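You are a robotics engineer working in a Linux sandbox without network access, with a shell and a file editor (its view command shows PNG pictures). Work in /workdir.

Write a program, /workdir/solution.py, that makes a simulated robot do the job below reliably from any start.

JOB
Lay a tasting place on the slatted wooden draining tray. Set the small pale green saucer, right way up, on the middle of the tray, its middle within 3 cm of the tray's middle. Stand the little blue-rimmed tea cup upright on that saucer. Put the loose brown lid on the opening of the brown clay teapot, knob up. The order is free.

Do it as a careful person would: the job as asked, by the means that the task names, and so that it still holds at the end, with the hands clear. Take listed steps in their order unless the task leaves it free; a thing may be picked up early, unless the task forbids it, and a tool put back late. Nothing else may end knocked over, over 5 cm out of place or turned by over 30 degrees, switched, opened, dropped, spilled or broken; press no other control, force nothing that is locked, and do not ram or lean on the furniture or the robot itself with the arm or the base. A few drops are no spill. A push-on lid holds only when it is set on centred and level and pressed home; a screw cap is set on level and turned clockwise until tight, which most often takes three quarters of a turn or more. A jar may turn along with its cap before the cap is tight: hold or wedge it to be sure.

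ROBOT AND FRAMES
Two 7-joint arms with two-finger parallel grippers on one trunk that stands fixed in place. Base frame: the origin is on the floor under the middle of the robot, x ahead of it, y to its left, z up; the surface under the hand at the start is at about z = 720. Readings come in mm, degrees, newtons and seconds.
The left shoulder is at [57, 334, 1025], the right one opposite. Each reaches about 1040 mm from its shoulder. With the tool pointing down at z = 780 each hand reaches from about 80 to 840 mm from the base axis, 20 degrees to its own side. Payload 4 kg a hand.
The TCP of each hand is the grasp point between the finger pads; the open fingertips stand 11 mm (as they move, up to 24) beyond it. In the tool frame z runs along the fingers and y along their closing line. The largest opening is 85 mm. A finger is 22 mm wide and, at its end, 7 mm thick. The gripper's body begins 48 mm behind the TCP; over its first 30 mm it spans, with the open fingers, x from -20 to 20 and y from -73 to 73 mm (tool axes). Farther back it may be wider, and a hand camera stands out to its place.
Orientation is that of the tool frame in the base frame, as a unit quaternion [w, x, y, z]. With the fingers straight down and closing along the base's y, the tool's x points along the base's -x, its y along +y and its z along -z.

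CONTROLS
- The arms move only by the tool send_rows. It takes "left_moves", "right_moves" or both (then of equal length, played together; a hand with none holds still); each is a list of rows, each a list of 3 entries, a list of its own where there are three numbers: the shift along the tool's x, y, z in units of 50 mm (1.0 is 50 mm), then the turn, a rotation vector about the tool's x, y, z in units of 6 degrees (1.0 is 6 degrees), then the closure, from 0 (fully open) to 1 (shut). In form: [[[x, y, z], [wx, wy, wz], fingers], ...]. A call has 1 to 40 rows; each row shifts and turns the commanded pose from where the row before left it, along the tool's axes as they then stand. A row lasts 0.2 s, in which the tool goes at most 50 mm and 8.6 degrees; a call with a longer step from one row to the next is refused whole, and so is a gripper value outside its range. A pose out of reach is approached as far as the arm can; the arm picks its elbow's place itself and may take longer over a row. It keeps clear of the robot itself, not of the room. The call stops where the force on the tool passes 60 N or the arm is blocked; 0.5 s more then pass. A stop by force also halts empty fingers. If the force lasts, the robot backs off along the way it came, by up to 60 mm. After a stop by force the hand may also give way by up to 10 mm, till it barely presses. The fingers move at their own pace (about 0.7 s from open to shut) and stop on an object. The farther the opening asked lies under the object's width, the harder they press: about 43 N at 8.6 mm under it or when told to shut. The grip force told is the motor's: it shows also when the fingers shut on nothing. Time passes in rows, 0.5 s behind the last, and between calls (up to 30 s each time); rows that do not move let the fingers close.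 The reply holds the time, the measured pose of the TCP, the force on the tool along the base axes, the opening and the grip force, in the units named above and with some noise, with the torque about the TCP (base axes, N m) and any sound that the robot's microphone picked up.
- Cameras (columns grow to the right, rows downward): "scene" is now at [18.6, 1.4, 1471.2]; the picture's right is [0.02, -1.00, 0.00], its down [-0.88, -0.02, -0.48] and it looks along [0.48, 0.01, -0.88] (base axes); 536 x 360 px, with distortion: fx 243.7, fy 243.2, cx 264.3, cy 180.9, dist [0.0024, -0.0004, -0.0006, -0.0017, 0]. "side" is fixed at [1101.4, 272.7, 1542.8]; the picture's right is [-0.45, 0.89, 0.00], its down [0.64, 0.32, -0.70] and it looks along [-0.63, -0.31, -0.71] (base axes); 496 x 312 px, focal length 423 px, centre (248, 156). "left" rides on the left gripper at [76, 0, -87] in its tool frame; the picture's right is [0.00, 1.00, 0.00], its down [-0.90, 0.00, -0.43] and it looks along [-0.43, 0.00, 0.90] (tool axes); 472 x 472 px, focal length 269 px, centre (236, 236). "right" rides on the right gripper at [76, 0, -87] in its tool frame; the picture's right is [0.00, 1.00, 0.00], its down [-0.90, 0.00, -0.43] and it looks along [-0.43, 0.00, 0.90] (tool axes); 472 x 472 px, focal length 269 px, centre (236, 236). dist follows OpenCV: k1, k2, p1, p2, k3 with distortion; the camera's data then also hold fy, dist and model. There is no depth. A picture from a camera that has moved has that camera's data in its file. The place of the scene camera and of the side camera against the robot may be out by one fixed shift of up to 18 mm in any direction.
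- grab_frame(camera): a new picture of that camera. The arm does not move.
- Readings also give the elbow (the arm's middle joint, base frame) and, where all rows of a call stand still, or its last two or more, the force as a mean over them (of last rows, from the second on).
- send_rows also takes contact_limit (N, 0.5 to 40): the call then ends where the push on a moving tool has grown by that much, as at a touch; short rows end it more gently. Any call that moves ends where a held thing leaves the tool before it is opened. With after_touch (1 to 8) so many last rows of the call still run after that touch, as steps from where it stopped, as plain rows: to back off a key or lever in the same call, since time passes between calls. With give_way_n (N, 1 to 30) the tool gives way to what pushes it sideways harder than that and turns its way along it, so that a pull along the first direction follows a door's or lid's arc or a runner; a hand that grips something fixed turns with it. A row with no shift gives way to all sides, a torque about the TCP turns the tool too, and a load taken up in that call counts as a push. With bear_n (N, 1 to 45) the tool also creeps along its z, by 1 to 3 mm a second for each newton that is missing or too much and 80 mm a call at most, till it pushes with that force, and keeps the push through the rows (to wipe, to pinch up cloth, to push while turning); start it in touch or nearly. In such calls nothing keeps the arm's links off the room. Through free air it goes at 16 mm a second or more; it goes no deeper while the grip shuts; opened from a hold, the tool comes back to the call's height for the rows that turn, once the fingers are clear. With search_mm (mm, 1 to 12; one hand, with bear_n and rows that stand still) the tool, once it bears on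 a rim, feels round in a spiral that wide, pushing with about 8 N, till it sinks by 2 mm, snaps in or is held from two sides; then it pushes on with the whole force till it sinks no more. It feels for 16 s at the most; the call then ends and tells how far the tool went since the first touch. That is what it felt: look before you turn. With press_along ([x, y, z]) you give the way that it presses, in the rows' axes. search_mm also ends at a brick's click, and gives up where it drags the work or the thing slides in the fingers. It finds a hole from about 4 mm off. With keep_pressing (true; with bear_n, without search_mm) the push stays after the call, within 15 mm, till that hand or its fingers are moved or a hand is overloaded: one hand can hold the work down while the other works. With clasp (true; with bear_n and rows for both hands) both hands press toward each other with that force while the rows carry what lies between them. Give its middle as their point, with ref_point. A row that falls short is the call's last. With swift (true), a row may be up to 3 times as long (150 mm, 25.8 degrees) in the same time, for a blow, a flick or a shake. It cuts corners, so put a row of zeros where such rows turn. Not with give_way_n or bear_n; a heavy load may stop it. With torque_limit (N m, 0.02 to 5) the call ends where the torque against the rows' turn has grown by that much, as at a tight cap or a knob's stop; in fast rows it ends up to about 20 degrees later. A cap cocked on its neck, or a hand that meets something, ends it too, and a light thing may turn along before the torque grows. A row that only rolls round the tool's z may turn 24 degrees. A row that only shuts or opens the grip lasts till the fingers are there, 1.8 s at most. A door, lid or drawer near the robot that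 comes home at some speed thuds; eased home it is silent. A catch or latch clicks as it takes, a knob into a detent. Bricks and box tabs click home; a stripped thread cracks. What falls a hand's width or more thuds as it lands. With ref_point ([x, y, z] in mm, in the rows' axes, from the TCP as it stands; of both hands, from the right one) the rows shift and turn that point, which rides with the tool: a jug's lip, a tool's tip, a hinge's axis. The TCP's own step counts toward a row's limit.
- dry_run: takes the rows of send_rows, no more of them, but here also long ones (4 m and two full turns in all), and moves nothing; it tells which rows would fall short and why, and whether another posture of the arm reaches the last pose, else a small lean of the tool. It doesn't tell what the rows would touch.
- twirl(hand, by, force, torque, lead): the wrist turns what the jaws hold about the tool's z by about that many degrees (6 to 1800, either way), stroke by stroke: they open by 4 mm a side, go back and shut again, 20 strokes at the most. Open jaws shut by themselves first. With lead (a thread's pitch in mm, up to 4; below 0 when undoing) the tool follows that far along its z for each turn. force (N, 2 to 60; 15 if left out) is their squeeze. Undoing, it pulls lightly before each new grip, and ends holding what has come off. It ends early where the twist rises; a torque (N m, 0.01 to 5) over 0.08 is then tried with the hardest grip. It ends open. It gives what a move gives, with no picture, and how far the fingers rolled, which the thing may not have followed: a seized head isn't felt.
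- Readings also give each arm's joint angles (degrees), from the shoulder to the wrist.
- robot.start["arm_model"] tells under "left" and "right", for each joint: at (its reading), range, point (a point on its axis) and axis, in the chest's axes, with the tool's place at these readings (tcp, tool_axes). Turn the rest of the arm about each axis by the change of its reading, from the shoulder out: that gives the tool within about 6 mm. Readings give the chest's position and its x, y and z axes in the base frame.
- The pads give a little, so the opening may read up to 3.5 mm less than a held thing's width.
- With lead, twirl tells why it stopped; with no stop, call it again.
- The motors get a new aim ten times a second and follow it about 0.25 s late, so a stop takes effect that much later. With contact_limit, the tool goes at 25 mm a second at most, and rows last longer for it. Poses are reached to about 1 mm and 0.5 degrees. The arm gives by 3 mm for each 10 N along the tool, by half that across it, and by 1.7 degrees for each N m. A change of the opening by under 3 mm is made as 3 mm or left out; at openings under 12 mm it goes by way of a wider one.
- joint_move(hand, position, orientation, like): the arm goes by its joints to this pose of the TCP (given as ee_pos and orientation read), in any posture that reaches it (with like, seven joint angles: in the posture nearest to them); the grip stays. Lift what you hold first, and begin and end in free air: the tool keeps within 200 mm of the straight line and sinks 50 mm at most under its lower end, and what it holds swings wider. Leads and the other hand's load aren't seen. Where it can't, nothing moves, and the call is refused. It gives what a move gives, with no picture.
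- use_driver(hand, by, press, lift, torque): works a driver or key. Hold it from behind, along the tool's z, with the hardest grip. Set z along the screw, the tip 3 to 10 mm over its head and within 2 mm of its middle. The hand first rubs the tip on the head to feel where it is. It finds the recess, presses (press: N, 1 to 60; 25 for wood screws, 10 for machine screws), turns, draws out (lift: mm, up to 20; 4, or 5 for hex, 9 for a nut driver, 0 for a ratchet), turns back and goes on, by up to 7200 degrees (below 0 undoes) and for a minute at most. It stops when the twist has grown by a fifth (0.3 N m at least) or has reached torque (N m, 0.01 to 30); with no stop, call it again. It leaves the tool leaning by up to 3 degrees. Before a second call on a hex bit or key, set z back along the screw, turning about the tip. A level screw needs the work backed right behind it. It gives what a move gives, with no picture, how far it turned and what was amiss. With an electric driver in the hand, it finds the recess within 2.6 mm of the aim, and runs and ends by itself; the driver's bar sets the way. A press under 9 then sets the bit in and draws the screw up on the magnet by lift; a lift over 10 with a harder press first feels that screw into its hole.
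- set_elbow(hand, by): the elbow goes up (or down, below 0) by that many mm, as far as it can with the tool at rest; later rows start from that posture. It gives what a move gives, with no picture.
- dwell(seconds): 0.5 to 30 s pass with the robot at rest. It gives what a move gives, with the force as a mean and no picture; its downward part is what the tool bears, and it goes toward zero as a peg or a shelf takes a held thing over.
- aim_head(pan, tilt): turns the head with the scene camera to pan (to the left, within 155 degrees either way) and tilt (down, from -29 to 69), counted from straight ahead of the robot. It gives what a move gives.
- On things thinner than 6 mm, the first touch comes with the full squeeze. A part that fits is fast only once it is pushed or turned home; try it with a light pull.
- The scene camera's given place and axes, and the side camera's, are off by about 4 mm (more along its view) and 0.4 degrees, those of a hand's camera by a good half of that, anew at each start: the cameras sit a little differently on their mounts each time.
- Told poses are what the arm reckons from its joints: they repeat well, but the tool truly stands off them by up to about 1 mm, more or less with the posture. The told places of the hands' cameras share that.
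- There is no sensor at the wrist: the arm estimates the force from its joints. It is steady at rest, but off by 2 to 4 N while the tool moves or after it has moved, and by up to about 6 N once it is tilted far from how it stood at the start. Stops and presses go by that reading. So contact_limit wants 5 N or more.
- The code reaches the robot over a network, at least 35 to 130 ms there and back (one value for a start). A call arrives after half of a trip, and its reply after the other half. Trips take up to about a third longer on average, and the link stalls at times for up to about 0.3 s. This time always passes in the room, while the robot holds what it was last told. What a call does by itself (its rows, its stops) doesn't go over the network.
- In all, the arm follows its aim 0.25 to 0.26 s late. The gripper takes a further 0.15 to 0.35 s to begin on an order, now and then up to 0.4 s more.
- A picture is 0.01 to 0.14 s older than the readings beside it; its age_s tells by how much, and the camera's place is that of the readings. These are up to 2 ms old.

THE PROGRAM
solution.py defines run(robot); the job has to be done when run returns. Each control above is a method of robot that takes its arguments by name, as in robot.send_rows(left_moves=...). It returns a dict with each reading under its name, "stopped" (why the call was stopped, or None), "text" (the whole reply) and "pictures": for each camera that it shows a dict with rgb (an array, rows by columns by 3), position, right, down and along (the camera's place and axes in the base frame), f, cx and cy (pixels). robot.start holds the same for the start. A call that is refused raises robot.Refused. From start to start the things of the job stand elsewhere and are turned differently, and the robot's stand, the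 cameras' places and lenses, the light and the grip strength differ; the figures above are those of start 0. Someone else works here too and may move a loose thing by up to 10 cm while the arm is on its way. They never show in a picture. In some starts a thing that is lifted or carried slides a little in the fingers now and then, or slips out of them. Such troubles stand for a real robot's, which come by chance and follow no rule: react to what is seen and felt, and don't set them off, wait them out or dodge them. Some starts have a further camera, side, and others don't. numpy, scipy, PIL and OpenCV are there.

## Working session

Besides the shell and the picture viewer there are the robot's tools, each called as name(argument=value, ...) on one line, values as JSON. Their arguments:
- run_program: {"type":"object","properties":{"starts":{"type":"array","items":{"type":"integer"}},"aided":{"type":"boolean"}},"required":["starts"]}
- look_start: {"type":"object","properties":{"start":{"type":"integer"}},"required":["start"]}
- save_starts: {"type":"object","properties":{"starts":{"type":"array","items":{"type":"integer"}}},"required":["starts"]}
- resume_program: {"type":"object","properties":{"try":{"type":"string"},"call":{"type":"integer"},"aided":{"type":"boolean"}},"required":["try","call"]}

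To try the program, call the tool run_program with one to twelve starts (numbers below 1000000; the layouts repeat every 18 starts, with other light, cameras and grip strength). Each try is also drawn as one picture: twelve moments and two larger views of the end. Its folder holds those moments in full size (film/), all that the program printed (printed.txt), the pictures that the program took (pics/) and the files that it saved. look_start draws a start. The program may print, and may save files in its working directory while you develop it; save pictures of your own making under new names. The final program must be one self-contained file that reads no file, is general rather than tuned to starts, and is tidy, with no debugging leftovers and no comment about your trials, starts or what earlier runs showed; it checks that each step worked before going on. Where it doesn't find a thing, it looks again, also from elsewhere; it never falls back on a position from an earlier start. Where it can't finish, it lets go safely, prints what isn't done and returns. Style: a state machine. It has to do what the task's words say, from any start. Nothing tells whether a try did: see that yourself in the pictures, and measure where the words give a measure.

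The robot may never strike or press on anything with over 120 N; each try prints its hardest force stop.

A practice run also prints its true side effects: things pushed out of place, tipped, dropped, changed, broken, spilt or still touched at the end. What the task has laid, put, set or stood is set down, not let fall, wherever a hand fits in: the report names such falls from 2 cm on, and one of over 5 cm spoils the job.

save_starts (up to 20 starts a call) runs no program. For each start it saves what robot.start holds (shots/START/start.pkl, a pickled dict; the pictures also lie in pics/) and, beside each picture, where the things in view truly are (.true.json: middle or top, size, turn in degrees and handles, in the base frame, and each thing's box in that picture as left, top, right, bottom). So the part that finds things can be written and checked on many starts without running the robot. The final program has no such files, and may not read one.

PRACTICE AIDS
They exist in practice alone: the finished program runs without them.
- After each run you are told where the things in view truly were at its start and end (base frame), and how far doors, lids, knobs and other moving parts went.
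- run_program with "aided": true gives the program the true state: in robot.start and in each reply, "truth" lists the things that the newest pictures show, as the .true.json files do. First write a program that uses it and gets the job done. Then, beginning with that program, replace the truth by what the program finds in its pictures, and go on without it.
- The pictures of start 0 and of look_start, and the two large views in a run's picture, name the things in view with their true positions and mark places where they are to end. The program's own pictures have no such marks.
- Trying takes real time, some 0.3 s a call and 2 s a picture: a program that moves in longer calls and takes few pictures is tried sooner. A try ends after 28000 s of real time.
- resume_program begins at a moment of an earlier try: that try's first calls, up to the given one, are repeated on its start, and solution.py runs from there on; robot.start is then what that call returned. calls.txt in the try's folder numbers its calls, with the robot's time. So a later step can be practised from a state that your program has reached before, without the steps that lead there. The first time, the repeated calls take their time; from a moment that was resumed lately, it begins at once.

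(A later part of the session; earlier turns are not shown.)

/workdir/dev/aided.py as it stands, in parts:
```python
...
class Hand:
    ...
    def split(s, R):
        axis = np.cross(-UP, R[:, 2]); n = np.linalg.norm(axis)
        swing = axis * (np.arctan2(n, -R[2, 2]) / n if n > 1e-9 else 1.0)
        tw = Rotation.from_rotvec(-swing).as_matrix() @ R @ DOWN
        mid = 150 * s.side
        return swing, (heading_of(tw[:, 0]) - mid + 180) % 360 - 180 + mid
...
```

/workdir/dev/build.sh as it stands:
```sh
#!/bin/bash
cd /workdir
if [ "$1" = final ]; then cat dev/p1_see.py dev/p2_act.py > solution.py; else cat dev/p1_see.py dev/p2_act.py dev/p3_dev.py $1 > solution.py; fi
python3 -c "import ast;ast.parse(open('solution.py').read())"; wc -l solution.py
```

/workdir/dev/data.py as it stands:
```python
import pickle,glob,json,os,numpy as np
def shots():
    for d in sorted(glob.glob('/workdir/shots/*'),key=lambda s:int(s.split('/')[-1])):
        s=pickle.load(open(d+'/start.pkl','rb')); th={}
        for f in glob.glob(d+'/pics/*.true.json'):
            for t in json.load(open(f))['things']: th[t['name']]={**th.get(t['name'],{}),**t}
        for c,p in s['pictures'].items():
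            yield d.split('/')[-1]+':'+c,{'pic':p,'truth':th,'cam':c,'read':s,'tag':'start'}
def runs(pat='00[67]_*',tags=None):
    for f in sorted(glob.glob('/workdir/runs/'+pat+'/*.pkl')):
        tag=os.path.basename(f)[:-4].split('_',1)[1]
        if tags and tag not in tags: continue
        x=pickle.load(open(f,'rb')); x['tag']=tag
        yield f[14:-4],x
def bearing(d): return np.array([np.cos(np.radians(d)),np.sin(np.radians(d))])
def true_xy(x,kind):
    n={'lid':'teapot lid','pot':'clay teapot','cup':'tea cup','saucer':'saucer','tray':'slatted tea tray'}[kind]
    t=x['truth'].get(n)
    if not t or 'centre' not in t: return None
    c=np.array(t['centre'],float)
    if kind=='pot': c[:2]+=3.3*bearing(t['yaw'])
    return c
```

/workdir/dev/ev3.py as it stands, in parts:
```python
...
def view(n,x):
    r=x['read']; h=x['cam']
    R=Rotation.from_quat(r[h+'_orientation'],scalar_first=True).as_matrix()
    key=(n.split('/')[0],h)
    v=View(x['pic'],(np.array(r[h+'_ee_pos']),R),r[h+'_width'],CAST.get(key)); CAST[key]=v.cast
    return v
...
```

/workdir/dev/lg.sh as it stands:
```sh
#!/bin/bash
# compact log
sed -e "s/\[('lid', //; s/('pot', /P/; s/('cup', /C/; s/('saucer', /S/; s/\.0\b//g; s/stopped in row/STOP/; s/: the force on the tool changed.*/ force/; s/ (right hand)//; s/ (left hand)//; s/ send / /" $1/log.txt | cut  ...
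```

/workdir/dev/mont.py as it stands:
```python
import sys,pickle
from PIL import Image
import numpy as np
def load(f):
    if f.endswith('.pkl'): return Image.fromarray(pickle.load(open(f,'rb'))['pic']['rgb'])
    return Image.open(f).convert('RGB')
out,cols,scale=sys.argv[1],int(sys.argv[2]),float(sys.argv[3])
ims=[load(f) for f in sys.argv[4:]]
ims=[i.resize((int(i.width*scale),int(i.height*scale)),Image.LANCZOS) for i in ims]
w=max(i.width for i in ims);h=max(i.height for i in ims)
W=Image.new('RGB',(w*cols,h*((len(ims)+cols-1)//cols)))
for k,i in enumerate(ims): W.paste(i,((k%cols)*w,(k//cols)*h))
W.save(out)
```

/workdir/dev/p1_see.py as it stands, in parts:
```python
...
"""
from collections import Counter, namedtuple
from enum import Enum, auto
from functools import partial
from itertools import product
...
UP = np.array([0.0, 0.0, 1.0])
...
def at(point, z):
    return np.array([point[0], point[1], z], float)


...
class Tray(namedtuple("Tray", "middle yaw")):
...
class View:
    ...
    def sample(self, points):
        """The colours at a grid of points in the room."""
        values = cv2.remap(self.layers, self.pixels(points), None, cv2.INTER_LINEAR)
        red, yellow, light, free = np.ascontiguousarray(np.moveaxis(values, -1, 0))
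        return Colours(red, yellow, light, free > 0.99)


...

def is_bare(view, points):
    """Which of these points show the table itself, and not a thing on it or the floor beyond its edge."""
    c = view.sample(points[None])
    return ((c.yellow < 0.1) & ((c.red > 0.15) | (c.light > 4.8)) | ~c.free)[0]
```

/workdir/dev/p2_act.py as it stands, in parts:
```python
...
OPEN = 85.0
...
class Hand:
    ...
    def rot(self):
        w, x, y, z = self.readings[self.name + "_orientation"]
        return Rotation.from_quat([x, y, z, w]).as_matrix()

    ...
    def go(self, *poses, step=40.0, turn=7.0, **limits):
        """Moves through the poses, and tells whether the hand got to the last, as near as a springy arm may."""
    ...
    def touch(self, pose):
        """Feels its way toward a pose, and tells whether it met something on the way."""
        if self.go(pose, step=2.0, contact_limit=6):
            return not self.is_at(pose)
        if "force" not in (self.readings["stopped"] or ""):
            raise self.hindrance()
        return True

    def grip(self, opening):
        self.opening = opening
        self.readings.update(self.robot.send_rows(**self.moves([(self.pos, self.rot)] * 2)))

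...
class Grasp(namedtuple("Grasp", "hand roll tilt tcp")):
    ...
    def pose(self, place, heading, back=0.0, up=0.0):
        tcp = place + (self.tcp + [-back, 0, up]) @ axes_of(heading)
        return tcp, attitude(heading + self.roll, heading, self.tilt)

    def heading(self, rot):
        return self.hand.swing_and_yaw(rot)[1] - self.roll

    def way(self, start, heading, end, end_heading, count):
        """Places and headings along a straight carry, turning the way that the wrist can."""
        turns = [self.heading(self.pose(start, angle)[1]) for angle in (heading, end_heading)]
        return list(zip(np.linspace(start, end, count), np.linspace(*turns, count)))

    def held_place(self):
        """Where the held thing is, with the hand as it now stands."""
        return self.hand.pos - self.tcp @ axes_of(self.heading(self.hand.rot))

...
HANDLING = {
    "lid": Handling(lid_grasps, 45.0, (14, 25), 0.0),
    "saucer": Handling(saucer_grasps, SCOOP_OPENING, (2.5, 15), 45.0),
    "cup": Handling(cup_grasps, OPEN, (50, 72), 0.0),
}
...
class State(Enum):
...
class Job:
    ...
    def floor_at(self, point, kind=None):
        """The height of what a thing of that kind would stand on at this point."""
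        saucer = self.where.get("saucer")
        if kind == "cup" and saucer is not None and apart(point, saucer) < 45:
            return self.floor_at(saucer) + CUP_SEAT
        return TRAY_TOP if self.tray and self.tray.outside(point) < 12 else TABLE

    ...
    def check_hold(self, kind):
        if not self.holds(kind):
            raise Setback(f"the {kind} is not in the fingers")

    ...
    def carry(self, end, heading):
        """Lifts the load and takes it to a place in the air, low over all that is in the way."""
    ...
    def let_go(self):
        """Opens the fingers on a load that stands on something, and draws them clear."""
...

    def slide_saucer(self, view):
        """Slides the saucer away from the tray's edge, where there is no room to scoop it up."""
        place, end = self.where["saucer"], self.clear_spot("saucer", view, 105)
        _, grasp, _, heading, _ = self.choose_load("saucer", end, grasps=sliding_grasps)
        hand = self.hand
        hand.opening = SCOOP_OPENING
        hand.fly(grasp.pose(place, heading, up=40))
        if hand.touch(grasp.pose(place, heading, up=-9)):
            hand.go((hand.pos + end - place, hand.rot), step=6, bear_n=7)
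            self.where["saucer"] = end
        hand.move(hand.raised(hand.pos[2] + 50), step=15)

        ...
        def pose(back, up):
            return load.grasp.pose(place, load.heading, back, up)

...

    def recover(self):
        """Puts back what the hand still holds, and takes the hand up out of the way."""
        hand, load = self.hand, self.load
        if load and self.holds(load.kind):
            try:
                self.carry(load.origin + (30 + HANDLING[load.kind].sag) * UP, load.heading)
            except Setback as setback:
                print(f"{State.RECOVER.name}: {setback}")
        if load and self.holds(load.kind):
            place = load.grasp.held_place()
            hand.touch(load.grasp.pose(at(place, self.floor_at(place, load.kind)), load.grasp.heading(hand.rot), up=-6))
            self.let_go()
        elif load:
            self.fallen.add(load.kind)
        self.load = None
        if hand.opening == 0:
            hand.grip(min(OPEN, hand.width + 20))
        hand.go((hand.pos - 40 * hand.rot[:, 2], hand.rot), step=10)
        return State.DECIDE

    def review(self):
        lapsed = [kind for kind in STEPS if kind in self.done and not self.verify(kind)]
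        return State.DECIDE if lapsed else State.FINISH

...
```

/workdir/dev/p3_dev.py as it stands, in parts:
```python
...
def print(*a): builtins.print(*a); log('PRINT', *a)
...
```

```bash
cd /workdir && cat dev/x_drop_saucer.py && dev/build.sh "dev/x_drop.py dev/x_drop_saucer.py"
```

```text
for _k in ('lid', 'cup'): del STEPS[_k]
MOST_TRIES = 6
DROP_KIND, DROP_COUNT, DROP_AT, DROP_RANGE = 'saucer', 1, 'edge', (-25, 15)
1251 solution.py
```

run_program(starts=[324,326,327,328,330,333,337,341], aided=true)

```text
start 324: the program ran to its end; ended at 233 s after 117 calls; force stops 0; side effects: none; picture: runs/027_start324/film.png
truly, at the start (base frame, mm): saucer middle [523.0, -409.0, 726.0], turned 74.0 degrees; slatted tea tray top top [772.0, -100.0, 755.0], turned -90.0 degrees; tea cup middle [529.0, 114.0, 741.0], turned 126.0 degrees; teapot lid middle [416.0, 117.0, 740.0], turned -5.0 degrees; clay teapot middle [547.0, 313.0, 760.0], turned 115.0 degrees; slatted tea tray middle [772.0, -100.0, 737.0], turned -90.0 degrees
truly, at the end (base frame, mm): saucer middle [763.0, -107.0, 761.0], turned 45.0 degrees; slatted tea tray top top [772.0, -100.0, 755.0], turned -90.0 degrees; tea cup middle [529.0, 114.0, 741.0], turned 126.0 degrees; teapot lid middle [416.0, 117.0, 740.0], turned -5.0 degrees; clay teapot middle [547.0, 313.0, 760.0], turned 115.0 degrees; tea cloth middle [562.0, -621.0, 723.0], its own corners [[414.0, -500.0, 723.0], [438.0, -759.0, 724.0], [700.0, -739.0, 724.0], [676.0, -480.0, 726.0]], 100% lying open
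LAY_SAUCER: dev drop
LAY_SAUCER: stopped in row 15 (right hand): the held thing left the tool; the commanded pose is now the measured one
PICK_SAUCER: stopped in row 10 (right hand): the held thing left the tool; the commanded pose is now the measured one

start 326: the program ran to its end; ended at 153 s after 74 calls; force stops 0; side effects: none; picture: runs/027_start326/film.png
truly, at the start (base frame, mm): saucer middle [578.0, -127.0, 726.0], turned 7.0 degrees; slatted tea tray top top [826.0, -50.0, 755.0], turned -90.0 degrees; tea cup middle [496.0, 95.0, 741.0], turned -144.0 degrees; teapot lid middle [602.0, 102.0, 740.0], turned -10.0 degrees; clay teapot middle [485.0, 355.0, 760.0], turned 159.0 degrees
truly, at the end (base frame, mm): saucer middle [823.0, -51.0, 761.0], turned -25.0 degrees; slatted tea tray top top [826.0, -50.0, 755.0], turned -90.0 degrees; tea cup middle [496.0, 95.0, 741.0], turned -144.0 degrees; teapot lid middle [602.0, 102.0, 740.0], turned -10.0 degrees; clay teapot middle [485.0, 355.0, 760.0], turned 159.0 degrees; tea cloth middle [612.0, -571.0, 723.0], its own corners [[464.0, -450.0, 723.0], [488.0, -709.0, 724.0], [750.0, -689.0, 724.0], [726.0, -430.0, 726.0]], 100% lying open
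LAY_SAUCER: dev drop

start 327: the program ran to its end; ended at 150 s after 73 calls; force stops 0; side effects: none; picture: runs/027_start327/film.png
truly, at the start (base frame, mm): saucer middle [449.0, -335.0, 726.0], turned 99.0 degrees; slatted tea tray top top [700.0, -231.0, 755.0], turned -90.0 degrees; tea cup middle [471.0, -452.0, 741.0], turned 96.0 degrees; teapot lid middle [471.0, -75.0, 740.0], turned 10.0 degrees; clay teapot middle [495.0, 321.0, 760.0], turned -94.0 degrees; tea cloth middle [562.0, -671.0, 723.0], its own corners [[414.0, -550.0, 723.0], [438.0, -809.0, 724.0], [700.0, -788.0, 724.0], [676.0, -530.0, 726.0]], 100% lying open; slatted tea tray middle [700.0, -231.0, 737.0], turned -90.0 degrees
truly, at the end (base frame, mm): saucer middle [695.0, -221.0, 761.0], turned 121.0 degrees; slatted tea tray top top [700.0, -231.0, 755.0], turned -90.0 degrees; tea cup middle [471.0, -452.0, 741.0], turned 96.0 degrees; teapot lid middle [471.0, -75.0, 740.0], turned 10.0 degrees; clay teapot middle [495.0, 321.0, 760.0], turned -94.0 degrees; tea cloth middle [562.0, -671.0, 723.0], its own corners [[414.0, -550.0, 723.0], [438.0, -809.0, 724.0], [700.0, -788.0, 724.0], [676.0, -530.0, 726.0]], 100% lying open
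LAY_SAUCER: dev drop

start 328: the program ran to its end; ended at 152 s after 74 calls; force stops 0; side effects: none; picture: runs/027_start328/film.png
truly, at the start (base frame, mm): saucer middle [638.0, -403.0, 726.0], turned 28.0 degrees; slatted tea tray top top [746.0, -100.0, 755.0], turned -90.0 degrees; tea cup middle [406.0, -122.0, 741.0], turned -158.0 degrees; teapot lid middle [429.0, 46.0, 740.0], turned 83.0 degrees; clay teapot middle [608.0, 341.0, 760.0], turned -139.0 degrees; leaf dish middle [826.0, 270.0, 738.0], turned -90.0 degrees; slatted tea tray middle [746.0, -100.0, 737.0], turned -90.0 degrees
truly, at the end (base frame, mm): saucer middle [748.0, -103.0, 761.0], turned -26.0 degrees; slatted tea tray top top [746.0, -100.0, 755.0], turned -90.0 degrees; tea cup middle [406.0, -122.0, 741.0], turned -158.0 degrees; teapot lid middle [429.0, 46.0, 740.0], turned 83.0 degrees; clay teapot middle [608.0, 341.0, 760.0], turned -139.0 degrees; tea cloth middle [573.0, -597.0, 723.0], its own corners [[425.0, -477.0, 723.0], [450.0, -736.0, 724.0], [712.0, -713.0, 724.0], [687.0, -454.0, 726.0]], 100% lying open
LAY_SAUCER: dev drop

start 330: the program ran to its end; ended at 173 s after 84 calls; force stops 0; side effects: none; picture: runs/027_start330/film.png
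truly, at the start (base frame, mm): saucer middle [494.0, -316.0, 726.0], turned -24.0 degrees; slatted tea tray top top [787.0, -50.0, 755.0], turned -90.0 degrees; tea cup middle [487.0, -86.0, 741.0], turned -34.0 degrees; teapot lid middle [487.0, 271.0, 740.0], turned -95.0 degrees; clay teapot middle [729.0, 421.0, 760.0], turned -88.0 degrees; leaf dish middle [867.0, 320.0, 738.0], turned -90.0 degrees; slatted tea tray middle [787.0, -50.0, 737.0], turned -90.0 degrees
truly, at the end (base frame, mm): saucer middle [786.0, -52.0, 761.0], turned -131.0 degrees; slatted tea tray top top [787.0, -50.0, 755.0], turned -90.0 degrees; tea cup middle [487.0, -86.0, 741.0], turned -34.0 degrees; teapot lid middle [487.0, 271.0, 740.0], turned -95.0 degrees; clay teapot middle [729.0, 421.0, 760.0], turned -88.0 degrees; tea cloth middle [612.0, -571.0, 723.0], its own corners [[464.0, -450.0, 723.0], [488.0, -709.0, 724.0], [750.0, -689.0, 724.0], [726.0, -430.0, 726.0]], 100% lying open
LAY_SAUCER: dev drop

start 333: the program ran to its end; ended at 179 s after 87 calls; force stops 0; side effects: none; picture: runs/027_start333/film.png
truly, at the start (base frame, mm): saucer middle [487.0, -222.0, 726.0], turned -171.0 degrees; slatted tea tray top top [759.0, -50.0, 755.0], turned -90.0 degrees; tea cup middle [474.0, -25.0, 741.0], turned -156.0 degrees; teapot lid middle [389.0, 182.0, 740.0], turned 163.0 degrees; clay teapot middle [561.0, 444.0, 760.0], turned 16.0 degrees; leaf dish middle [839.0, 320.0, 738.0], turned -90.0 degrees; slatted tea tray middle [759.0, -50.0, 737.0], turned -90.0 degrees
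truly, at the end (base frame, mm): saucer middle [755.0, -57.0, 761.0], turned 119.0 degrees; slatted tea tray top top [759.0, -50.0, 755.0], turned -90.0 degrees; tea cup middle [474.0, -25.0, 741.0], turned -156.0 degrees; teapot lid middle [389.0, 182.0, 740.0], turned 163.0 degrees; clay teapot middle [561.0, 444.0, 760.0], turned 16.0 degrees; tea cloth middle [562.0, -571.0, 723.0], its own corners [[414.0, -450.0, 723.0], [438.0, -709.0, 724.0], [700.0, -689.0, 724.0], [676.0, -430.0, 726.0]], 100% lying open
PICK_SAUCER: the saucer is not where it was
LAY_SAUCER: dev drop

start 337: the program ran to its end; ended at 160 s after 74 calls; force stops 0; side effects: none; picture: runs/027_start337/film.png
truly, at the start (base frame, mm): saucer middle [465.0, -206.0, 726.0], turned -10.0 degrees; slatted tea tray top top [700.0, -8.0, 755.0], turned -90.0 degrees; tea cup middle [391.0, -7.0, 741.0], turned -137.0 degrees; teapot lid middle [498.0, 154.0, 740.0], turned -72.0 degrees; clay teapot middle [557.0, 331.0, 760.0], turned -172.0 degrees; leaf dish middle [780.0, 362.0, 738.0], turned -90.0 degrees; slatted tea tray middle [700.0, -8.0, 737.0], turned -90.0 degrees
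truly, at the end (base frame, mm): saucer middle [698.0, -5.0, 761.0], turned -55.0 degrees; slatted tea tray top top [700.0, -8.0, 755.0], turned -90.0 degrees; tea cup middle [391.0, -7.0, 741.0], turned -137.0 degrees; teapot lid middle [498.0, 154.0, 740.0], turned -72.0 degrees; clay teapot middle [557.0, 331.0, 760.0], turned -172.0 degrees; tea cloth middle [562.0, -571.0, 723.0], its own corners [[414.0, -450.0, 723.0], [438.0, -709.0, 724.0], [700.0, -688.0, 724.0], [676.0, -430.0, 726.0]], 100% lying open
LAY_SAUCER: dev drop

start 341: the program ran to its end; ended at 182 s after 79 calls; force stops 0; side effects: none; picture: runs/027_start341/film.png
truly, at the start (base frame, mm): saucer middle [347.0, -373.0, 726.0], turned -61.0 degrees; slatted tea tray top top [587.0, -150.0, 755.0], turned -90.0 degrees; tea cup middle [376.0, -185.0, 741.0], turned 9.0 degrees; teapot lid middle [363.0, -11.0, 740.0], turned -152.0 degrees; clay teapot middle [383.0, 280.0, 760.0], turned -118.0 degrees; slatted tea tray middle [587.0, -150.0, 737.0], turned -90.0 degrees; leaf dish middle [667.0, 220.0, 738.0], turned -90.0 degrees; slop bowl middle [790.0, -550.0, 760.0], turned -90.0 degrees; tea cloth middle [512.0, -671.0, 723.0], its own corners [[364.0, -550.0, 723.0], [388.0, -809.0, 724.0], [650.0, -789.0, 724.0], [626.0, -530.0, 726.0]], 100% lying open
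truly, at the end (base frame, mm): saucer middle [581.0, -154.0, 761.0], turned -117.0 degrees; slatted tea tray top top [587.0, -150.0, 755.0], turned -90.0 degrees; tea cup middle [376.0, -185.0, 741.0], turned 9.0 degrees; teapot lid middle [363.0, -11.0, 740.0], turned -152.0 degrees; clay teapot middle [383.0, 280.0, 760.0], turned -118.0 degrees; tea cloth middle [512.0, -671.0, 723.0], its own corners [[364.0, -550.0, 723.0], [388.0, -809.0, 724.0], [650.0, -789.0, 724.0], [626.0, -530.0, 726.0]], 100% lying open
LAY_SAUCER: dev drop
```

```bash
cd /workdir && dev/lg.sh runs/027_start328 130 | grep -v -E "^ +PIC" | sed -n 18,72p; ls runs/027_start328 | head -20 | tr '\n' ' '; python3 dev/mont.py /tmp/m.png 3 1 runs/027_start328/{05,06,08,09,10,11}_*.pkl
```

```text
  TRAY Tray(middle=array([ 750., -100.,  755.]), yaw=0) [746, -100, 737]
  SPOT saucer False [ 634.2 -399.4  720. ] ([638, -403, 726], 0) 
  VERIFY saucer False
  14 left t36 [420.3, 470.6, 1041.6] F [-0.8, -1.9, 1.3] w 85.3 n 17 
  15 right t38 [601, -398.5, 909] F [-2.3, 2.6, -0.4] w 85.3 n 8 
  SPOT saucer True [ 637.4 -401.4  720. ] ([638, -403, 726], 0) 
  LOAD saucer right roll -90 tilt 50 hd 38 34
  18 right t44 [573.6, -452.2, 818.1] F [-0.7, 3.8, 0.1] w 20.5 n 22 
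  19 right t45 [581, -446.6, 766.8] F [-1, 3.6, 0.3] w 20.5 n 3 
  20 right t49 [579.6, -447.6, 748.3] F [0.3, 2.8, 1.3] w 20.2 n 16 STOP 13 force
  21 right t49 [580.8, -446.7, 748.3] F [-1.2, 1.4, 0.9] w 20.5 n 1 
  23 right t52 [603.9, -428.3, 748.3] F [-3.8, -0.5, 2.3] w 20.5 n 10 
  24 right t54 [604.5, -427.1, 749.9] F [-4.1, 0.7, 2] w 6.5 n 2 
  26 right t57 [669.5, -376.6, 835.6] F [-0.2, 2.4, -0.3] w 4.3 n 14 
  27 right t58 [669, -376, 833.7] F [0.5, 3.4, 0.9] w 4.3 n 5 STOP 4 force
  28 right t60 [670, -376, 833.5] F [-0.3, 4.1, 0.5] w 14 n 2 
  29 right t61 [668.5, -375.7, 815.3] F [-0.3, 0.8, 1.3] w 14 n 5 
  30 right t62 [668.6, -375.7, 814.8] F [-0.2, 1.1, 0.7] w 11.2 n 2 
  31 right t66 [615.7, -417.2, 783.4] F [-0.8, 4.1, 0.5] w 11.2 n 13 
STATE lay_saucer call 31
  32 right t68 [615.6, -417.8, 846.4] F [-1.1, 2.8, -2.2] w 11.2 n 7 
  33 right t69 [640.7, -338.6, 845.9] F [-2, 3.5, 0.1] w 11.2 n 4 
DROP saucer [ 679.5 -309.7  771.1] outside -10
  34 right t71 [641.1, -338.3, 846.6] F [-1.9, 4.1, 0.2] w 56.9 n 2 
  35 right t71 [622.3, -352, 865.1] F [-1.5, 2.8, -0.9] w 56.9 n 1 
PRINT LAY_SAUCER: dev drop
STATE recover call 35
  36 right t73 [597.5, -370.9, 891.5] F [1.1, 3.1, -0.3] w 56.9 n 5 
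STATE decide call 36
STATE pick_saucer call 36
  VERIFY saucer False
  37 right t78 [647, -309.5, 944.3] F [-0.2, 3.6, -1] w 85 n 21 
  SPOT saucer True [ 663.6 -368.1  720. ] ([664, -370, 726], 0) 
  39 right t80 [631.3, -368.7, 908.6] F [-0.5, 2, 0.4] w 85 n 4 
  SPOT saucer True [ 663.6 -368.2  720. ] ([664, -370, 726], 0) 
  CLEAR saucer [ 663.6 -368.2  720. ] [ 648.  -426.2  720. ]
  LOAD saucer right roll 180 tilt 0 hd -3 -9
  42 right t83 [664.2, -368.1, 795] F [-1.4, 1.7, -1.2] w 20.5 n 8 
  43 right t89 [664.1, -368.6, 756.1] F [1.7, 2, 0.1] w 20.5 n 25 STOP 24 force
  44 right t91 [651.8, -423.1, 756.1] F [1.5, 4.3, 7.9] w 20.9 n 10 
  45 right t92 [648.8, -425.8, 800.4] F [1.3, 1, -0.9] w 20.5 n 4 
  46 right t93 [652.5, -423.4, 806.5] F [0.9, 1.1, 0.1] w 20.5 n 1 
  47 right t95 [616.1, -426.3, 908.9] F [-0.4, 2.6, -0.3] w 85.3 n 7 
  SPOT saucer True [ 651.  -421.6  720. ] ([651, -424, 726], 0) 
  LOAD saucer right roll -90 tilt 50 hd 67 19
  50 right t102 [617.5, -497.9, 820.3] F [-1, 2.9, 0.1] w 19.4 n 27 
  51 right t104 [621.9, -488.8, 766] F [0.5, 3.4, 0.6] w 19.4 n 3 
  52 right t106 [622.8, -488.6, 749.5] F [-0.6, 2.4, 1.2] w 19.4 n 15 STOP 12 force
  53 right t107 [621.6, -487.9, 749.9] F [-0.3, 2.4, -0.3] w 19.4 n 1 
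  55 right t110 [633.8, -462, 749.7] F [-0.8, 3.3, 2.6] w 19.4 n 10 
  56 right t111 [633.8, -460.7, 749.2] F [0.3, 5.7, 1.3] w 4.7 n 2 
  58 right t114 [666.8, -384.5, 836.7] F [0.2, 0.2, -0.1] w 3.6 n 13 
  59 right t116 [666.9, -384.8, 836.7] F [0, 0.7, 0.8] w 3.6 n 6 STOP 4 force
  60 right t117 [666.9, -385, 836.7] F [-0.2, 1.2, 0.2] w 14 n 2 
  61 right t120 [666.1, -384.5, 819.4] F [1.9, 1.9, 0.5] w 14 n 5 
01_survey.pkl 02_survey.pkl 03_survey.pkl 04_pick_saucer.pkl 05_pick_saucer.pkl 06_pick_saucer.pkl 07_pick_saucer.pkl 08_pick_saucer.pkl 09_pick_saucer.pkl 10_pick_saucer.pkl 11_lay_saucer.pkl 12_review.pkl calls.txt film film.png log.txt pics printed.txt solution.py 
```

View /tmp/m.png

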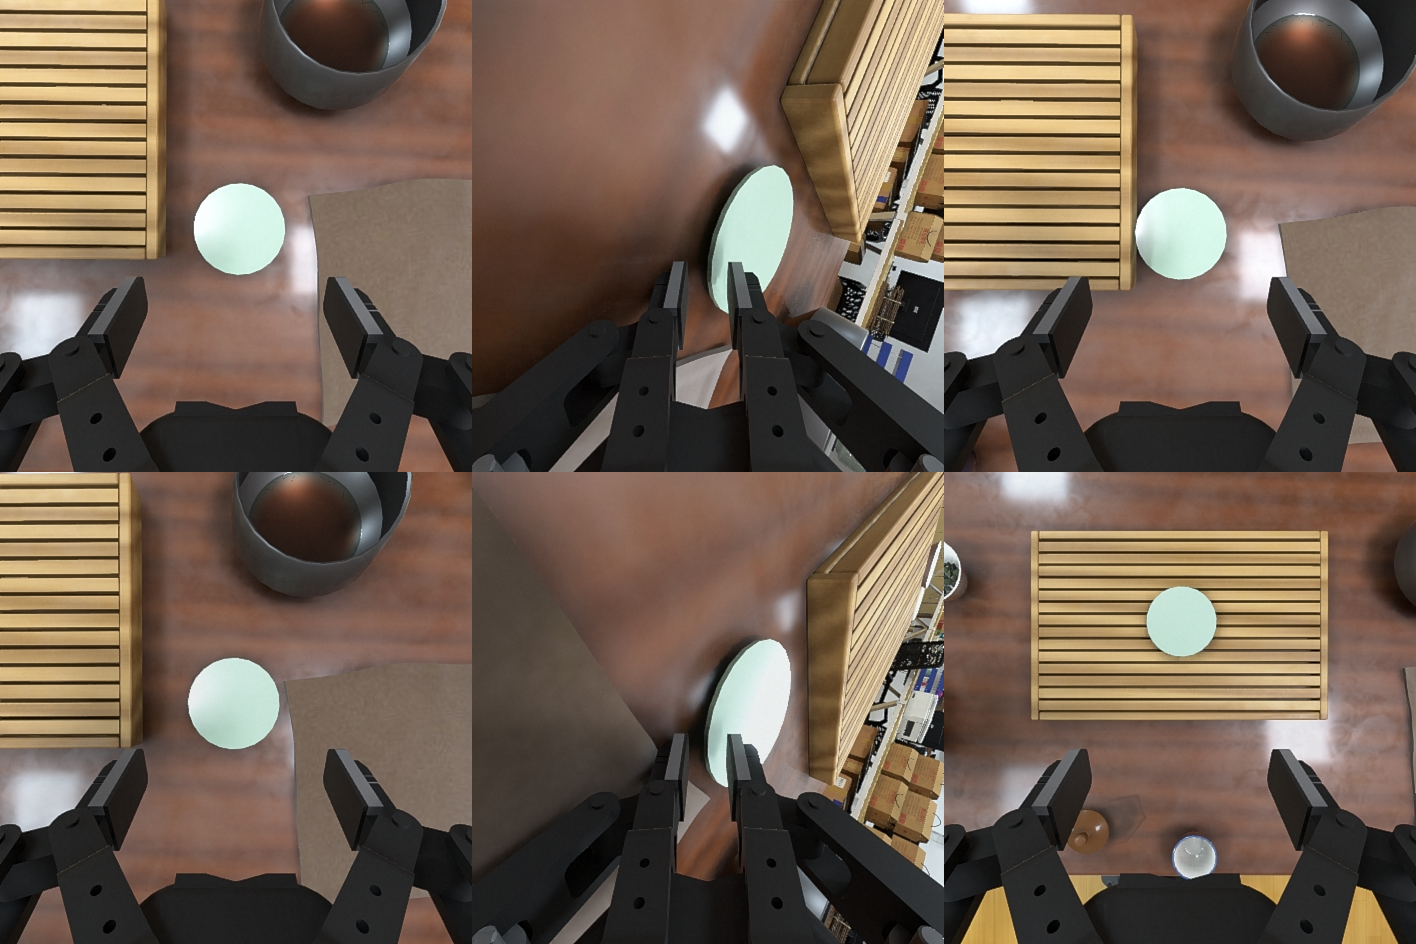

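```bash
cd /workdir && sed -n 1,30p dev/ev3.py | cut -c1-200; python3 - <<'E'
import pickle
d=pickle.load(open('/workdir/runs/027_start328/09_pick_saucer.pkl','rb'))
print(d['truth'].keys()); print(d['truth']['tea cloth'])
E
```

```text
import sys; sys.path.insert(0,'dev')
from data import shots,runs,true_xy,pickle,glob
from p1_see import *
import itertools, time
np.set_printoptions(precision=1,suppress=True,linewidth=200)
CAST={}
def view(n,x):
    r=x['read']; h=x['cam']
    R=Rotation.from_quat(r[h+'_orientation'],scalar_first=True).as_matrix()
    key=(n.split('/')[0],h)
    v=View(x['pic'],(np.array(r[h+'_ee_pos']),R),r[h+'_width'],CAST.get(key)); CAST[key]=v.cast
    return v
NAME={'lid':'teapot lid','pot':'clay teapot','cup':'tea cup','saucer':'saucer'}
if __name__=='__main__':
  res={k:[] for k in SHAPES}
  for n,x in itertools.chain(shots(),runs(tags=['survey','lidfar','lidnear','lidpre','potlook','liddone','tray','saucerfar','saucernear','cupfar','cupnear','cuppre','saucerdone','cupover','cupdone']))
    if x['cam'] not in('left','right'): continue
    v=view(n,x)
    for k in SHAPES:
        c=true_xy(x,k)
        if c is None: continue
        floor=c[2]-{'lid':20,'pot':40,'cup':21.5,'saucer':6}[k]
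        l=true_xy(x,'lid')
        present=not(k=='pot' and l is not None and l[2]>800 and apart(l,c)<20) and x['truth'][NAME[k]].get('tilt',0)<10 and not (k=='lid' and floor>725)
        if k=='lid' and floor>725: floor=720
        ring=at(c,floor+SHAPES[k].height)+bearing(np.arange(0,360,10.))*(SHAPES[k].radius+4)
        vis=v.sample(ring[None]).free.mean()*present
        S=see_round(v,k,floor)
        t=[s for s in S if apart(s.place,c)<15 and present]; f=[s for s in S if apart(s.place,c)>=15 or not present]
        res[k].append((n,vis,t[0].score if t else 0,f[0].score if f else 0,f[0].place if f else None,c,t[0].place-at(c,floor) if t else None,x['tag']))
dict_keys(['saucer', 'slatted tea tray top', 'tea cup', 'teapot lid', 'clay teapot', 'leaf dish', 'slatted tea tray', 'tea cloth', 'slop bowl', 'tea tin lid', 'tea tin'])
{'name': 'tea cloth', 'centre': [562.0, -621.0, 723.0], 'corners': [[700.0, -738.0, 724.0], [676.0, -480.0, 726.0], [414.0, -500.0, 723.0], [438.0, -759.0, 724.0]], 'top_z': 726.0, 'own_corners': [[414.0, -500.0, 723.0], [438.0, -759.0, 724.0], [700.0, -738.0, 724.0], [676.0, -480.0, 726.0]], 'lies_open': 1.0}
```

```bash
cd /workdir && cat > dev/cloth.py <<'E'
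import sys; sys.path.insert(0,'dev')
import glob,pickle
from ev3 import *
from matplotlib.path import Path
E
python3 -c "import matplotlib" 2>&1; cat > dev/cloth.py <<'E'
import sys; sys.path.insert(0,'dev')
import glob,pickle
from ev3 import *
out=[]
for d in sorted(glob.glob('runs/01[89]_*')+glob.glob('runs/02[0467]_*')):
    for f in sorted(glob.glob(d+'/*.pkl')):
        x=pickle.load(open(f,'rb')); v=view(d[5:]+'/x',x)
        if v.axes[2,2]>-0.95 or 'tea cloth' not in x['truth'] or not ('pick_saucer' in f) or not 1000<v.eye[2]<1060: continue
        T=x['truth']
        g=np.stack(np.broadcast_arrays(np.arange(330.,800,3)[:,None],np.arange(-750.,0,3)[None],722.),-1)
        c=v.sample(g)
        poly=np.array(T['tea cloth']['corners'])[:,:2]
        m=np.zeros(g.shape[:2],np.uint8); cv2.fillConvexPoly(m,((poly-[330,-750])/3)[:,::-1].astype(np.int32),1)
        cl=(cv2.erode(m,np.ones((11,11)))>0)&c.free
        tb=(cv2.dilate(m,np.ones((11,11)))==0)&c.free
        tray=Tray(np.array(T['slatted tea tray']['centre']),0)
        tb&=~((np.abs(g[...,0]-tray.middle[0])<175)&(np.abs(g[...,1]-tray.middle[1])<255))
        for k in ('saucer','tea cup','teapot lid','slop bowl'):
            if k in T: tb&=np.linalg.norm(g[...,:2]-T[k]['centre'][:2],axis=-1)>(140 if 'slop' in k else 65)
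        tb&=(np.linalg.norm(g[...,:2]-T['saucer']['centre'][:2],axis=-1)<130)&(g[...,0]>poly[:,0].min()-60)
        if cl.sum()>200 and tb.sum()>200: out.append((f,np.dstack(c[:3])[cl],np.dstack(c[:3])[tb]))
pickle.dump(out,open('/tmp/cloth.pkl','wb'))
np.set_printoptions(precision=2)
seen=set()
for f,cl,tb in out:
    if f.split('/')[1] in seen: continue
    seen.add(f.split('/')[1])
    if len(seen)%2: print(f[5:17],'cloth',*[np.percentile(cl[:,i],[5,50,95]) for i in range(3)],'table',*[np.percentile(tb[:,i],[5,50,95]) for i in range(3)])
print(len(out))
E
python3 dev/cloth.py
```

```text
Traceback (most recent call last):
  File "<string>", line 1, in <module>
    import matplotlib
ModuleNotFoundError: No module named 'matplotlib'
018_start201 cloth [0.15 0.17 0.18] [0.04 0.06 0.08] [4.64 4.68 4.73] table [0.21 0.31 0.37] [-0.04 -0.    0.04] [4.44 4.56 4.86]
018_start203 cloth [0.14 0.17 0.18] [0.06 0.07 0.09] [4.7  4.78 4.85] table [0.09 0.3  0.39] [-0.02  0.01  0.05] [4.46 4.63 5.26]
018_start205 cloth [0.17 0.18 0.19] [0.05 0.06 0.07] [4.7  4.74 4.77] table [0.1  0.31 0.38] [-0.04  0.    0.03] [4.39 4.59 5.36]
018_start207 cloth [0.15 0.17 0.18] [0.04 0.06 0.09] [4.56 4.63 4.74] table [0.12 0.32 0.38] [-0.02  0.01  0.05] [4.25 4.52 5.16]
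018_start210 cloth [0.15 0.17 0.18] [0.05 0.07 0.09] [4.72 4.78 4.87] table [0.08 0.29 0.38] [-0.02  0.    0.04] [4.37 4.58 5.41]
019_start212 cloth [0.15 0.17 0.19] [0.06 0.08 0.1 ] [4.44 4.49 4.58] table [0.09 0.32 0.39] [-0.01  0.01  0.05] [3.93 4.25 5.14]
019_start215 cloth [0.15 0.17 0.18] [0.06 0.07 0.09] [4.72 4.77 4.82] table [0.06 0.28 0.34] [-0.02  0.    0.03] [4.33 4.73 5.51]
019_start217 cloth [0.16 0.18 0.2 ] [0.04 0.06 0.08] [4.58 4.66 4.75] table [0.13 0.3  0.36] [-0.04 -0.01  0.03] [4.22 4.48 5.02]
019_start220 cloth [0.17 0.19 0.2 ] [0.06 0.08 0.1 ] [4.68 4.73 4.8 ] table [0.21 0.31 0.36] [-0.03  0.    0.03] [4.57 4.7  4.92]
020_start214 cloth [0.15 0.17 0.19] [0.04 0.06 0.08] [4.44 4.5  4.58] table [0.1  0.29 0.39] [-0.05 -0.02  0.04] [4.21 4.41 5.15]
020_start219 cloth [0.16 0.18 0.19] [0.03 0.05 0.08] [4.7  4.74 4.79] table [0.22 0.31 0.37] [-0.04 -0.01  0.03] [4.52 4.63 4.93]
020_start222 cloth [0.15 0.17 0.19] [0.05 0.07 0.09] [4.61 4.7  4.78] table [0.1  0.31 0.37] [-0.04 -0.    0.04] [4.44 4.63 5.31]
020_start224 cloth [0.17 0.19 0.21] [0.03 0.06 0.09] [4.45 4.51 4.59] table [0.12 0.34 0.4 ] [-0.05  0.    0.06] [4.02 4.32 5.1 ]
020_start226 cloth [0.16 0.18 0.19] [0.06 0.08 0.1 ] [4.53 4.58 4.64] table [0.1  0.32 0.38] [-0.02  0.01  0.04] [4.31 4.47 5.23]
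024_start300 cloth [0.16 0.18 0.19] [0.04 0.06 0.07] [4.47 4.54 4.61] table [0.09 0.3  0.38] [-0.04 -0.01  0.03] [4.23 4.47 5.2 ]
024_start302 cloth [0.17 0.19 0.21] [0.04 0.06 0.08] [4.86 4.92 4.98] table [0.03 0.33 0.4 ] [-0.04 -0.    0.04] [4.45 4.74 5.54]
024_start305 cloth [0.15 0.17 0.19] [0.05 0.06 0.08] [4.68 4.73 4.81] table [0.08 0.29 0.35] [-0.03 -0.01  0.03] [4.27 4.63 5.38]
024_start307 cloth [0.16 0.18 0.2 ] [0.06 0.07 0.09] [4.85 4.93 5.02] table [0.11 0.3  0.37] [-0.01  0.    0.04] [4.44 4.71 5.3 ]
024_start310 cloth [0.16 0.18 0.2 ] [0.07 0.08 0.1 ] [4.92 4.96 5.03] table [0.19 0.3  0.36] [-0.02  0.01  0.03] [4.82 4.95 5.16]
026_start312 cloth [0.16 0.18 0.2 ] [0.06 0.07 0.1 ] [4.79 4.88 4.95] table [0.08 0.31 0.38] [-0.01  0.01  0.04] [4.65 4.83 5.5 ]
026_start316 cloth [0.17 0.18 0.19] [0.06 0.07 0.09] [4.55 4.59 4.63] table [0.11 0.31 0.37] [-0.03  0.    0.03] [4.34 4.49 5.22]
026_start323 cloth [0.17 0.18 0.2 ] [0.04 0.06 0.08] [4.9  4.96 5.04] table [-0.01  0.3   0.35] [-0.03  0.01  0.04] [4.54 4.85 5.56]
027_start327 cloth [0.17 0.18 0.19] [0.04 0.06 0.08] [4.37 4.4  4.44] table [0.26 0.32 0.38] [-0.05 -0.    0.03] [4.2  4.32 4.59]
027_start330 cloth [0.17 0.18 0.2 ] [0.06 0.08 0.1 ] [4.45 4.53 4.6 ] table [0.11 0.31 0.39] [-0.02  0.01  0.05] [4.31 4.46 5.21]
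027_start337 cloth [0.15 0.17 0.19] [0.05 0.07 0.08] [4.59 4.66 4.75] table [0.14 0.33 0.38] [-0.01  0.01  0.05] [4.21 4.5  5.02]
99
```

```bash
cd /workdir && python3 - <<'E'
import pickle,numpy as np
out=pickle.load(open('/tmp/cloth.pkl','rb'))
def old(r,y,l): return (y<0.1)&((r>0.15)|(l>4.8))
C={'old':old}
for R in (0.22,0.24):
  for Y in (0.025,0.035,0.045):
    C[f'{R} {Y}']=lambda r,y,l,R=R,Y=Y: (y<np.where(r<R,Y,0.1))&((r>0.15)|(l>4.8))
for k,f in C.items():
    a=np.array([(f(*cl.T).mean(),f(*tb.T).mean()) for _,cl,tb in out])
    print(k,'cloth taken as bare',np.percentile(a[:,0],[50,90,100]).round(2),'table bare',np.percentile(a[:,1],[0,10,50]).round(2))
E
```

```text
old cloth taken as bare [0.97 1.   1.  ] table bare [0.96 0.98 1.  ]
0.22 0.025 cloth taken as bare [0.   0.   0.03] table bare [0.9  0.98 1.  ]
0.22 0.035 cloth taken as bare [0.   0.04 0.13] table bare [0.94 0.98 1.  ]
0.22 0.045 cloth taken as bare [0.01 0.18 0.41] table bare [0.96 0.98 1.  ]
0.24 0.025 cloth taken as bare [0.   0.   0.02] table bare [0.9  0.98 1.  ]
0.24 0.035 cloth taken as bare [0.   0.04 0.13] table bare [0.94 0.98 1.  ]
0.24 0.045 cloth taken as bare [0.01 0.18 0.41] table bare [0.96 0.98 1.  ]
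```

```bash
cd /workdir && python3 - <<'E'
p='dev/p1_see.py'; s=open(p).read()
old=s[s.index('def is_bare'):]
new='''def is_bare(view, points):
    """Which of these points show the table itself, and not a cloth, a thing or the floor beyond its edge."""
    c = view.sample(points[None])
    glare = (c.yellow < 0.03) & ((c.red > 0.15) | (c.light > 4.8))
    return (((c.yellow < 0.1) & (c.red > 0.22)) | glare | ~c.free)[0]
'''
s=s.replace(old,new)
s=s.replace("from collections import Counter, namedtuple\n","from collections import Counter, namedtuple\nfrom contextlib import suppress\n")
open(p,'w').write(s)
p='dev/p2_act.py'; s=open(p).read()
old=s[s.index('    def recover(self):'):s.index('    def review(self):')]
new='''    def recover(self):
        """Puts back what the hand still holds, and takes the hand up out of the way."""
        hand = self.hand
        if self.load:
            with suppress(Setback):
                self.put_back()
        if self.load:
            self.fallen.add(self.load.kind)
            self.load = None
        if hand.opening == 0:
            hand.grip(min(OPEN, hand.width + 20))
        hand.go((hand.pos - 40 * hand.rot[:, 2], hand.rot), step=10)
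        return State.DECIDE

'''
s=s.replace(old,new)
s=s.replace('''    def slide_saucer(self, view):''','''    def put_back(self):
        """Sets the load down where it came from, or as near to that as the hand gets."""
        (kind, grasp, origin, heading, _), hand = self.load, self.hand
        self.check_hold(kind)
        with suppress(Setback):
            self.carry(origin + (30 + HANDLING[kind].sag) * UP, heading)
        self.check_hold(kind)
        place = grasp.held_place()
        hand.touch(grasp.pose(at(place, self.floor_at(place, kind)), grasp.heading(hand.rot), up=-6))
        self.let_go()

    def slide_saucer(self, view):''')
open(p,'w').write(s)
E
dev/build.sh "dev/x_drop.py dev/x_drop_saucer.py"
```

```text
1258 solution.py
```

run_program(starts=[328,346,364,345,342], aided=true)

```text
start 328: the program ran to its end; ended at 153 s after 74 calls; force stops 0; side effects: none; picture: runs/028_start328/film.png
truly, at the start (base frame, mm): saucer middle [638.0, -403.0, 726.0], turned 28.0 degrees; slatted tea tray top top [746.0, -100.0, 755.0], turned -90.0 degrees; tea cup middle [406.0, -122.0, 741.0], turned -158.0 degrees; teapot lid middle [429.0, 46.0, 740.0], turned 83.0 degrees; clay teapot middle [608.0, 341.0, 760.0], turned -139.0 degrees; leaf dish middle [826.0, 270.0, 738.0], turned -90.0 degrees; slatted tea tray middle [746.0, -100.0, 737.0], turned -90.0 degrees
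truly, at the end (base frame, mm): saucer middle [744.0, -107.0, 761.0], turned 10.0 degrees; slatted tea tray top top [746.0, -100.0, 755.0], turned -90.0 degrees; tea cup middle [406.0, -122.0, 741.0], turned -158.0 degrees; teapot lid middle [429.0, 46.0, 740.0], turned 83.0 degrees; clay teapot middle [608.0, 341.0, 760.0], turned -139.0 degrees; tea cloth middle [562.0, -621.0, 723.0], its own corners [[414.0, -500.0, 723.0], [438.0, -759.0, 724.0], [700.0, -738.0, 724.0], [676.0, -480.0, 726.0]], 100% lying open
LAY_SAUCER: dev drop

start 346: the program ran to its end; ended at 156 s after 72 calls; force stops 0; side effects: none; picture: runs/028_start346/film.png
truly, at the start (base frame, mm): saucer middle [638.0, -403.0, 726.0], turned 28.0 degrees; slatted tea tray top top [746.0, -100.0, 755.0], turned -90.0 degrees; tea cup middle [406.0, -122.0, 741.0], turned -158.0 degrees; teapot lid middle [429.0, 46.0, 740.0], turned 83.0 degrees; clay teapot middle [608.0, 341.0, 760.0], turned -139.0 degrees; slatted tea tray middle [746.0, -100.0, 737.0], turned -90.0 degrees
truly, at the end (base frame, mm): saucer middle [742.0, -100.0, 761.0], turned -44.0 degrees; slatted tea tray top top [746.0, -100.0, 755.0], turned -90.0 degrees; tea cup middle [406.0, -122.0, 741.0], turned -158.0 degrees; teapot lid middle [429.0, 46.0, 740.0], turned 83.0 degrees; clay teapot middle [608.0, 341.0, 760.0], turned -139.0 degrees; tea cloth middle [562.0, -621.0, 723.0], its own corners [[414.0, -500.0, 723.0], [438.0, -759.0, 724.0], [700.0, -739.0, 724.0], [676.0, -480.0, 726.0]], 100% lying open
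LAY_SAUCER: dev drop

start 364: the program ran to its end; ended at 152 s after 72 calls; force stops 0; side effects: none; picture: runs/028_start364/film.png
truly, at the start (base frame, mm): saucer middle [638.0, -403.0, 726.0], turned 28.0 degrees; slatted tea tray top top [746.0, -100.0, 755.0], turned -90.0 degrees; tea cup middle [406.0, -122.0, 741.0], turned -158.0 degrees; teapot lid middle [429.0, 46.0, 740.0], turned 83.0 degrees; clay teapot middle [608.0, 341.0, 760.0], turned -139.0 degrees; tea cloth middle [562.0, -621.0, 723.0], its own corners [[414.0, -500.0, 723.0], [438.0, -759.0, 724.0], [700.0, -739.0, 724.0], [676.0, -480.0, 726.0]], 100% lying open; slatted tea tray middle [746.0, -100.0, 737.0], turned -90.0 degrees; slop bowl middle [840.0, -500.0, 760.0], turned -90.0 degrees; leaf dish middle [826.0, 270.0, 738.0], turned -90.0 degrees
truly, at the end (base frame, mm): saucer middle [746.0, -99.0, 761.0], turned 10.0 degrees; slatted tea tray top top [746.0, -100.0, 755.0], turned -90.0 degrees; tea cup middle [406.0, -122.0, 741.0], turned -158.0 degrees; teapot lid middle [429.0, 46.0, 740.0], turned 83.0 degrees; clay teapot middle [608.0, 341.0, 760.0], turned -139.0 degrees; tea cloth middle [562.0, -621.0, 723.0], its own corners [[414.0, -500.0, 723.0], [438.0, -759.0, 724.0], [700.0, -739.0, 724.0], [676.0, -480.0, 726.0]], 100% lying open
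LAY_SAUCER: dev drop

start 345: the program ran to its end; ended at 150 s after 73 calls; force stops 0; side effects: none; picture: runs/028_start345/film.png
truly, at the start (base frame, mm): saucer middle [449.0, -335.0, 726.0], turned 99.0 degrees; slatted tea tray top top [700.0, -231.0, 755.0], turned -90.0 degrees; tea cup middle [471.0, -452.0, 741.0], turned 96.0 degrees; teapot lid middle [471.0, -75.0, 740.0], turned 10.0 degrees; clay teapot middle [495.0, 321.0, 760.0], turned -94.0 degrees; slatted tea tray middle [700.0, -231.0, 737.0], turned -90.0 degrees; tea cloth middle [562.0, -671.0, 723.0], its own corners [[414.0, -550.0, 723.0], [438.0, -809.0, 724.0], [700.0, -789.0, 724.0], [676.0, -530.0, 726.0]], 100% lying open; slop bowl middle [840.0, -550.0, 760.0], turned -90.0 degrees
truly, at the end (base frame, mm): saucer middle [697.0, -228.0, 761.0], turned 135.0 degrees; slatted tea tray top top [700.0, -231.0, 755.0], turned -90.0 degrees; tea cup middle [421.0, -474.0, 741.0], turned 96.0 degrees; teapot lid middle [471.0, -75.0, 740.0], turned 10.0 degrees; clay teapot middle [495.0, 321.0, 760.0], turned -94.0 degrees; tea cloth middle [562.0, -671.0, 723.0], its own corners [[414.0, -550.0, 723.0], [438.0, -809.0, 724.0], [700.0, -789.0, 724.0], [676.0, -530.0, 726.0]], 100% lying open
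LAY_SAUCER: dev drop

start 342: the program ran to its end; ended at 151 s after 72 calls; force stops 0; side effects: none; picture: runs/028_start342/film.png
truly, at the start (base frame, mm): saucer middle [523.0, -409.0, 726.0], turned 74.0 degrees; slatted tea tray top top [772.0, -100.0, 755.0], turned -90.0 degrees; tea cup middle [529.0, 114.0, 741.0], turned 127.0 degrees; teapot lid middle [416.0, 117.0, 740.0], turned -5.0 degrees; clay teapot middle [547.0, 313.0, 760.0], turned 115.0 degrees; slatted tea tray middle [772.0, -100.0, 737.0], turned -90.0 degrees; leaf dish middle [852.0, 270.0, 738.0], turned -90.0 degrees
truly, at the end (base frame, mm): saucer middle [762.0, -100.0, 761.0], turned 152.0 degrees; slatted tea tray top top [772.0, -100.0, 755.0], turned -90.0 degrees; tea cup middle [529.0, 114.0, 741.0], turned 127.0 degrees; teapot lid middle [416.0, 117.0, 740.0], turned -5.0 degrees; clay teapot middle [547.0, 313.0, 760.0], turned 115.0 degrees; tea cloth middle [562.0, -621.0, 723.0], its own corners [[414.0, -500.0, 723.0], [438.0, -759.0, 724.0], [700.0, -738.0, 724.0], [676.0, -480.0, 726.0]], 100% lying open
LAY_SAUCER: dev drop
```

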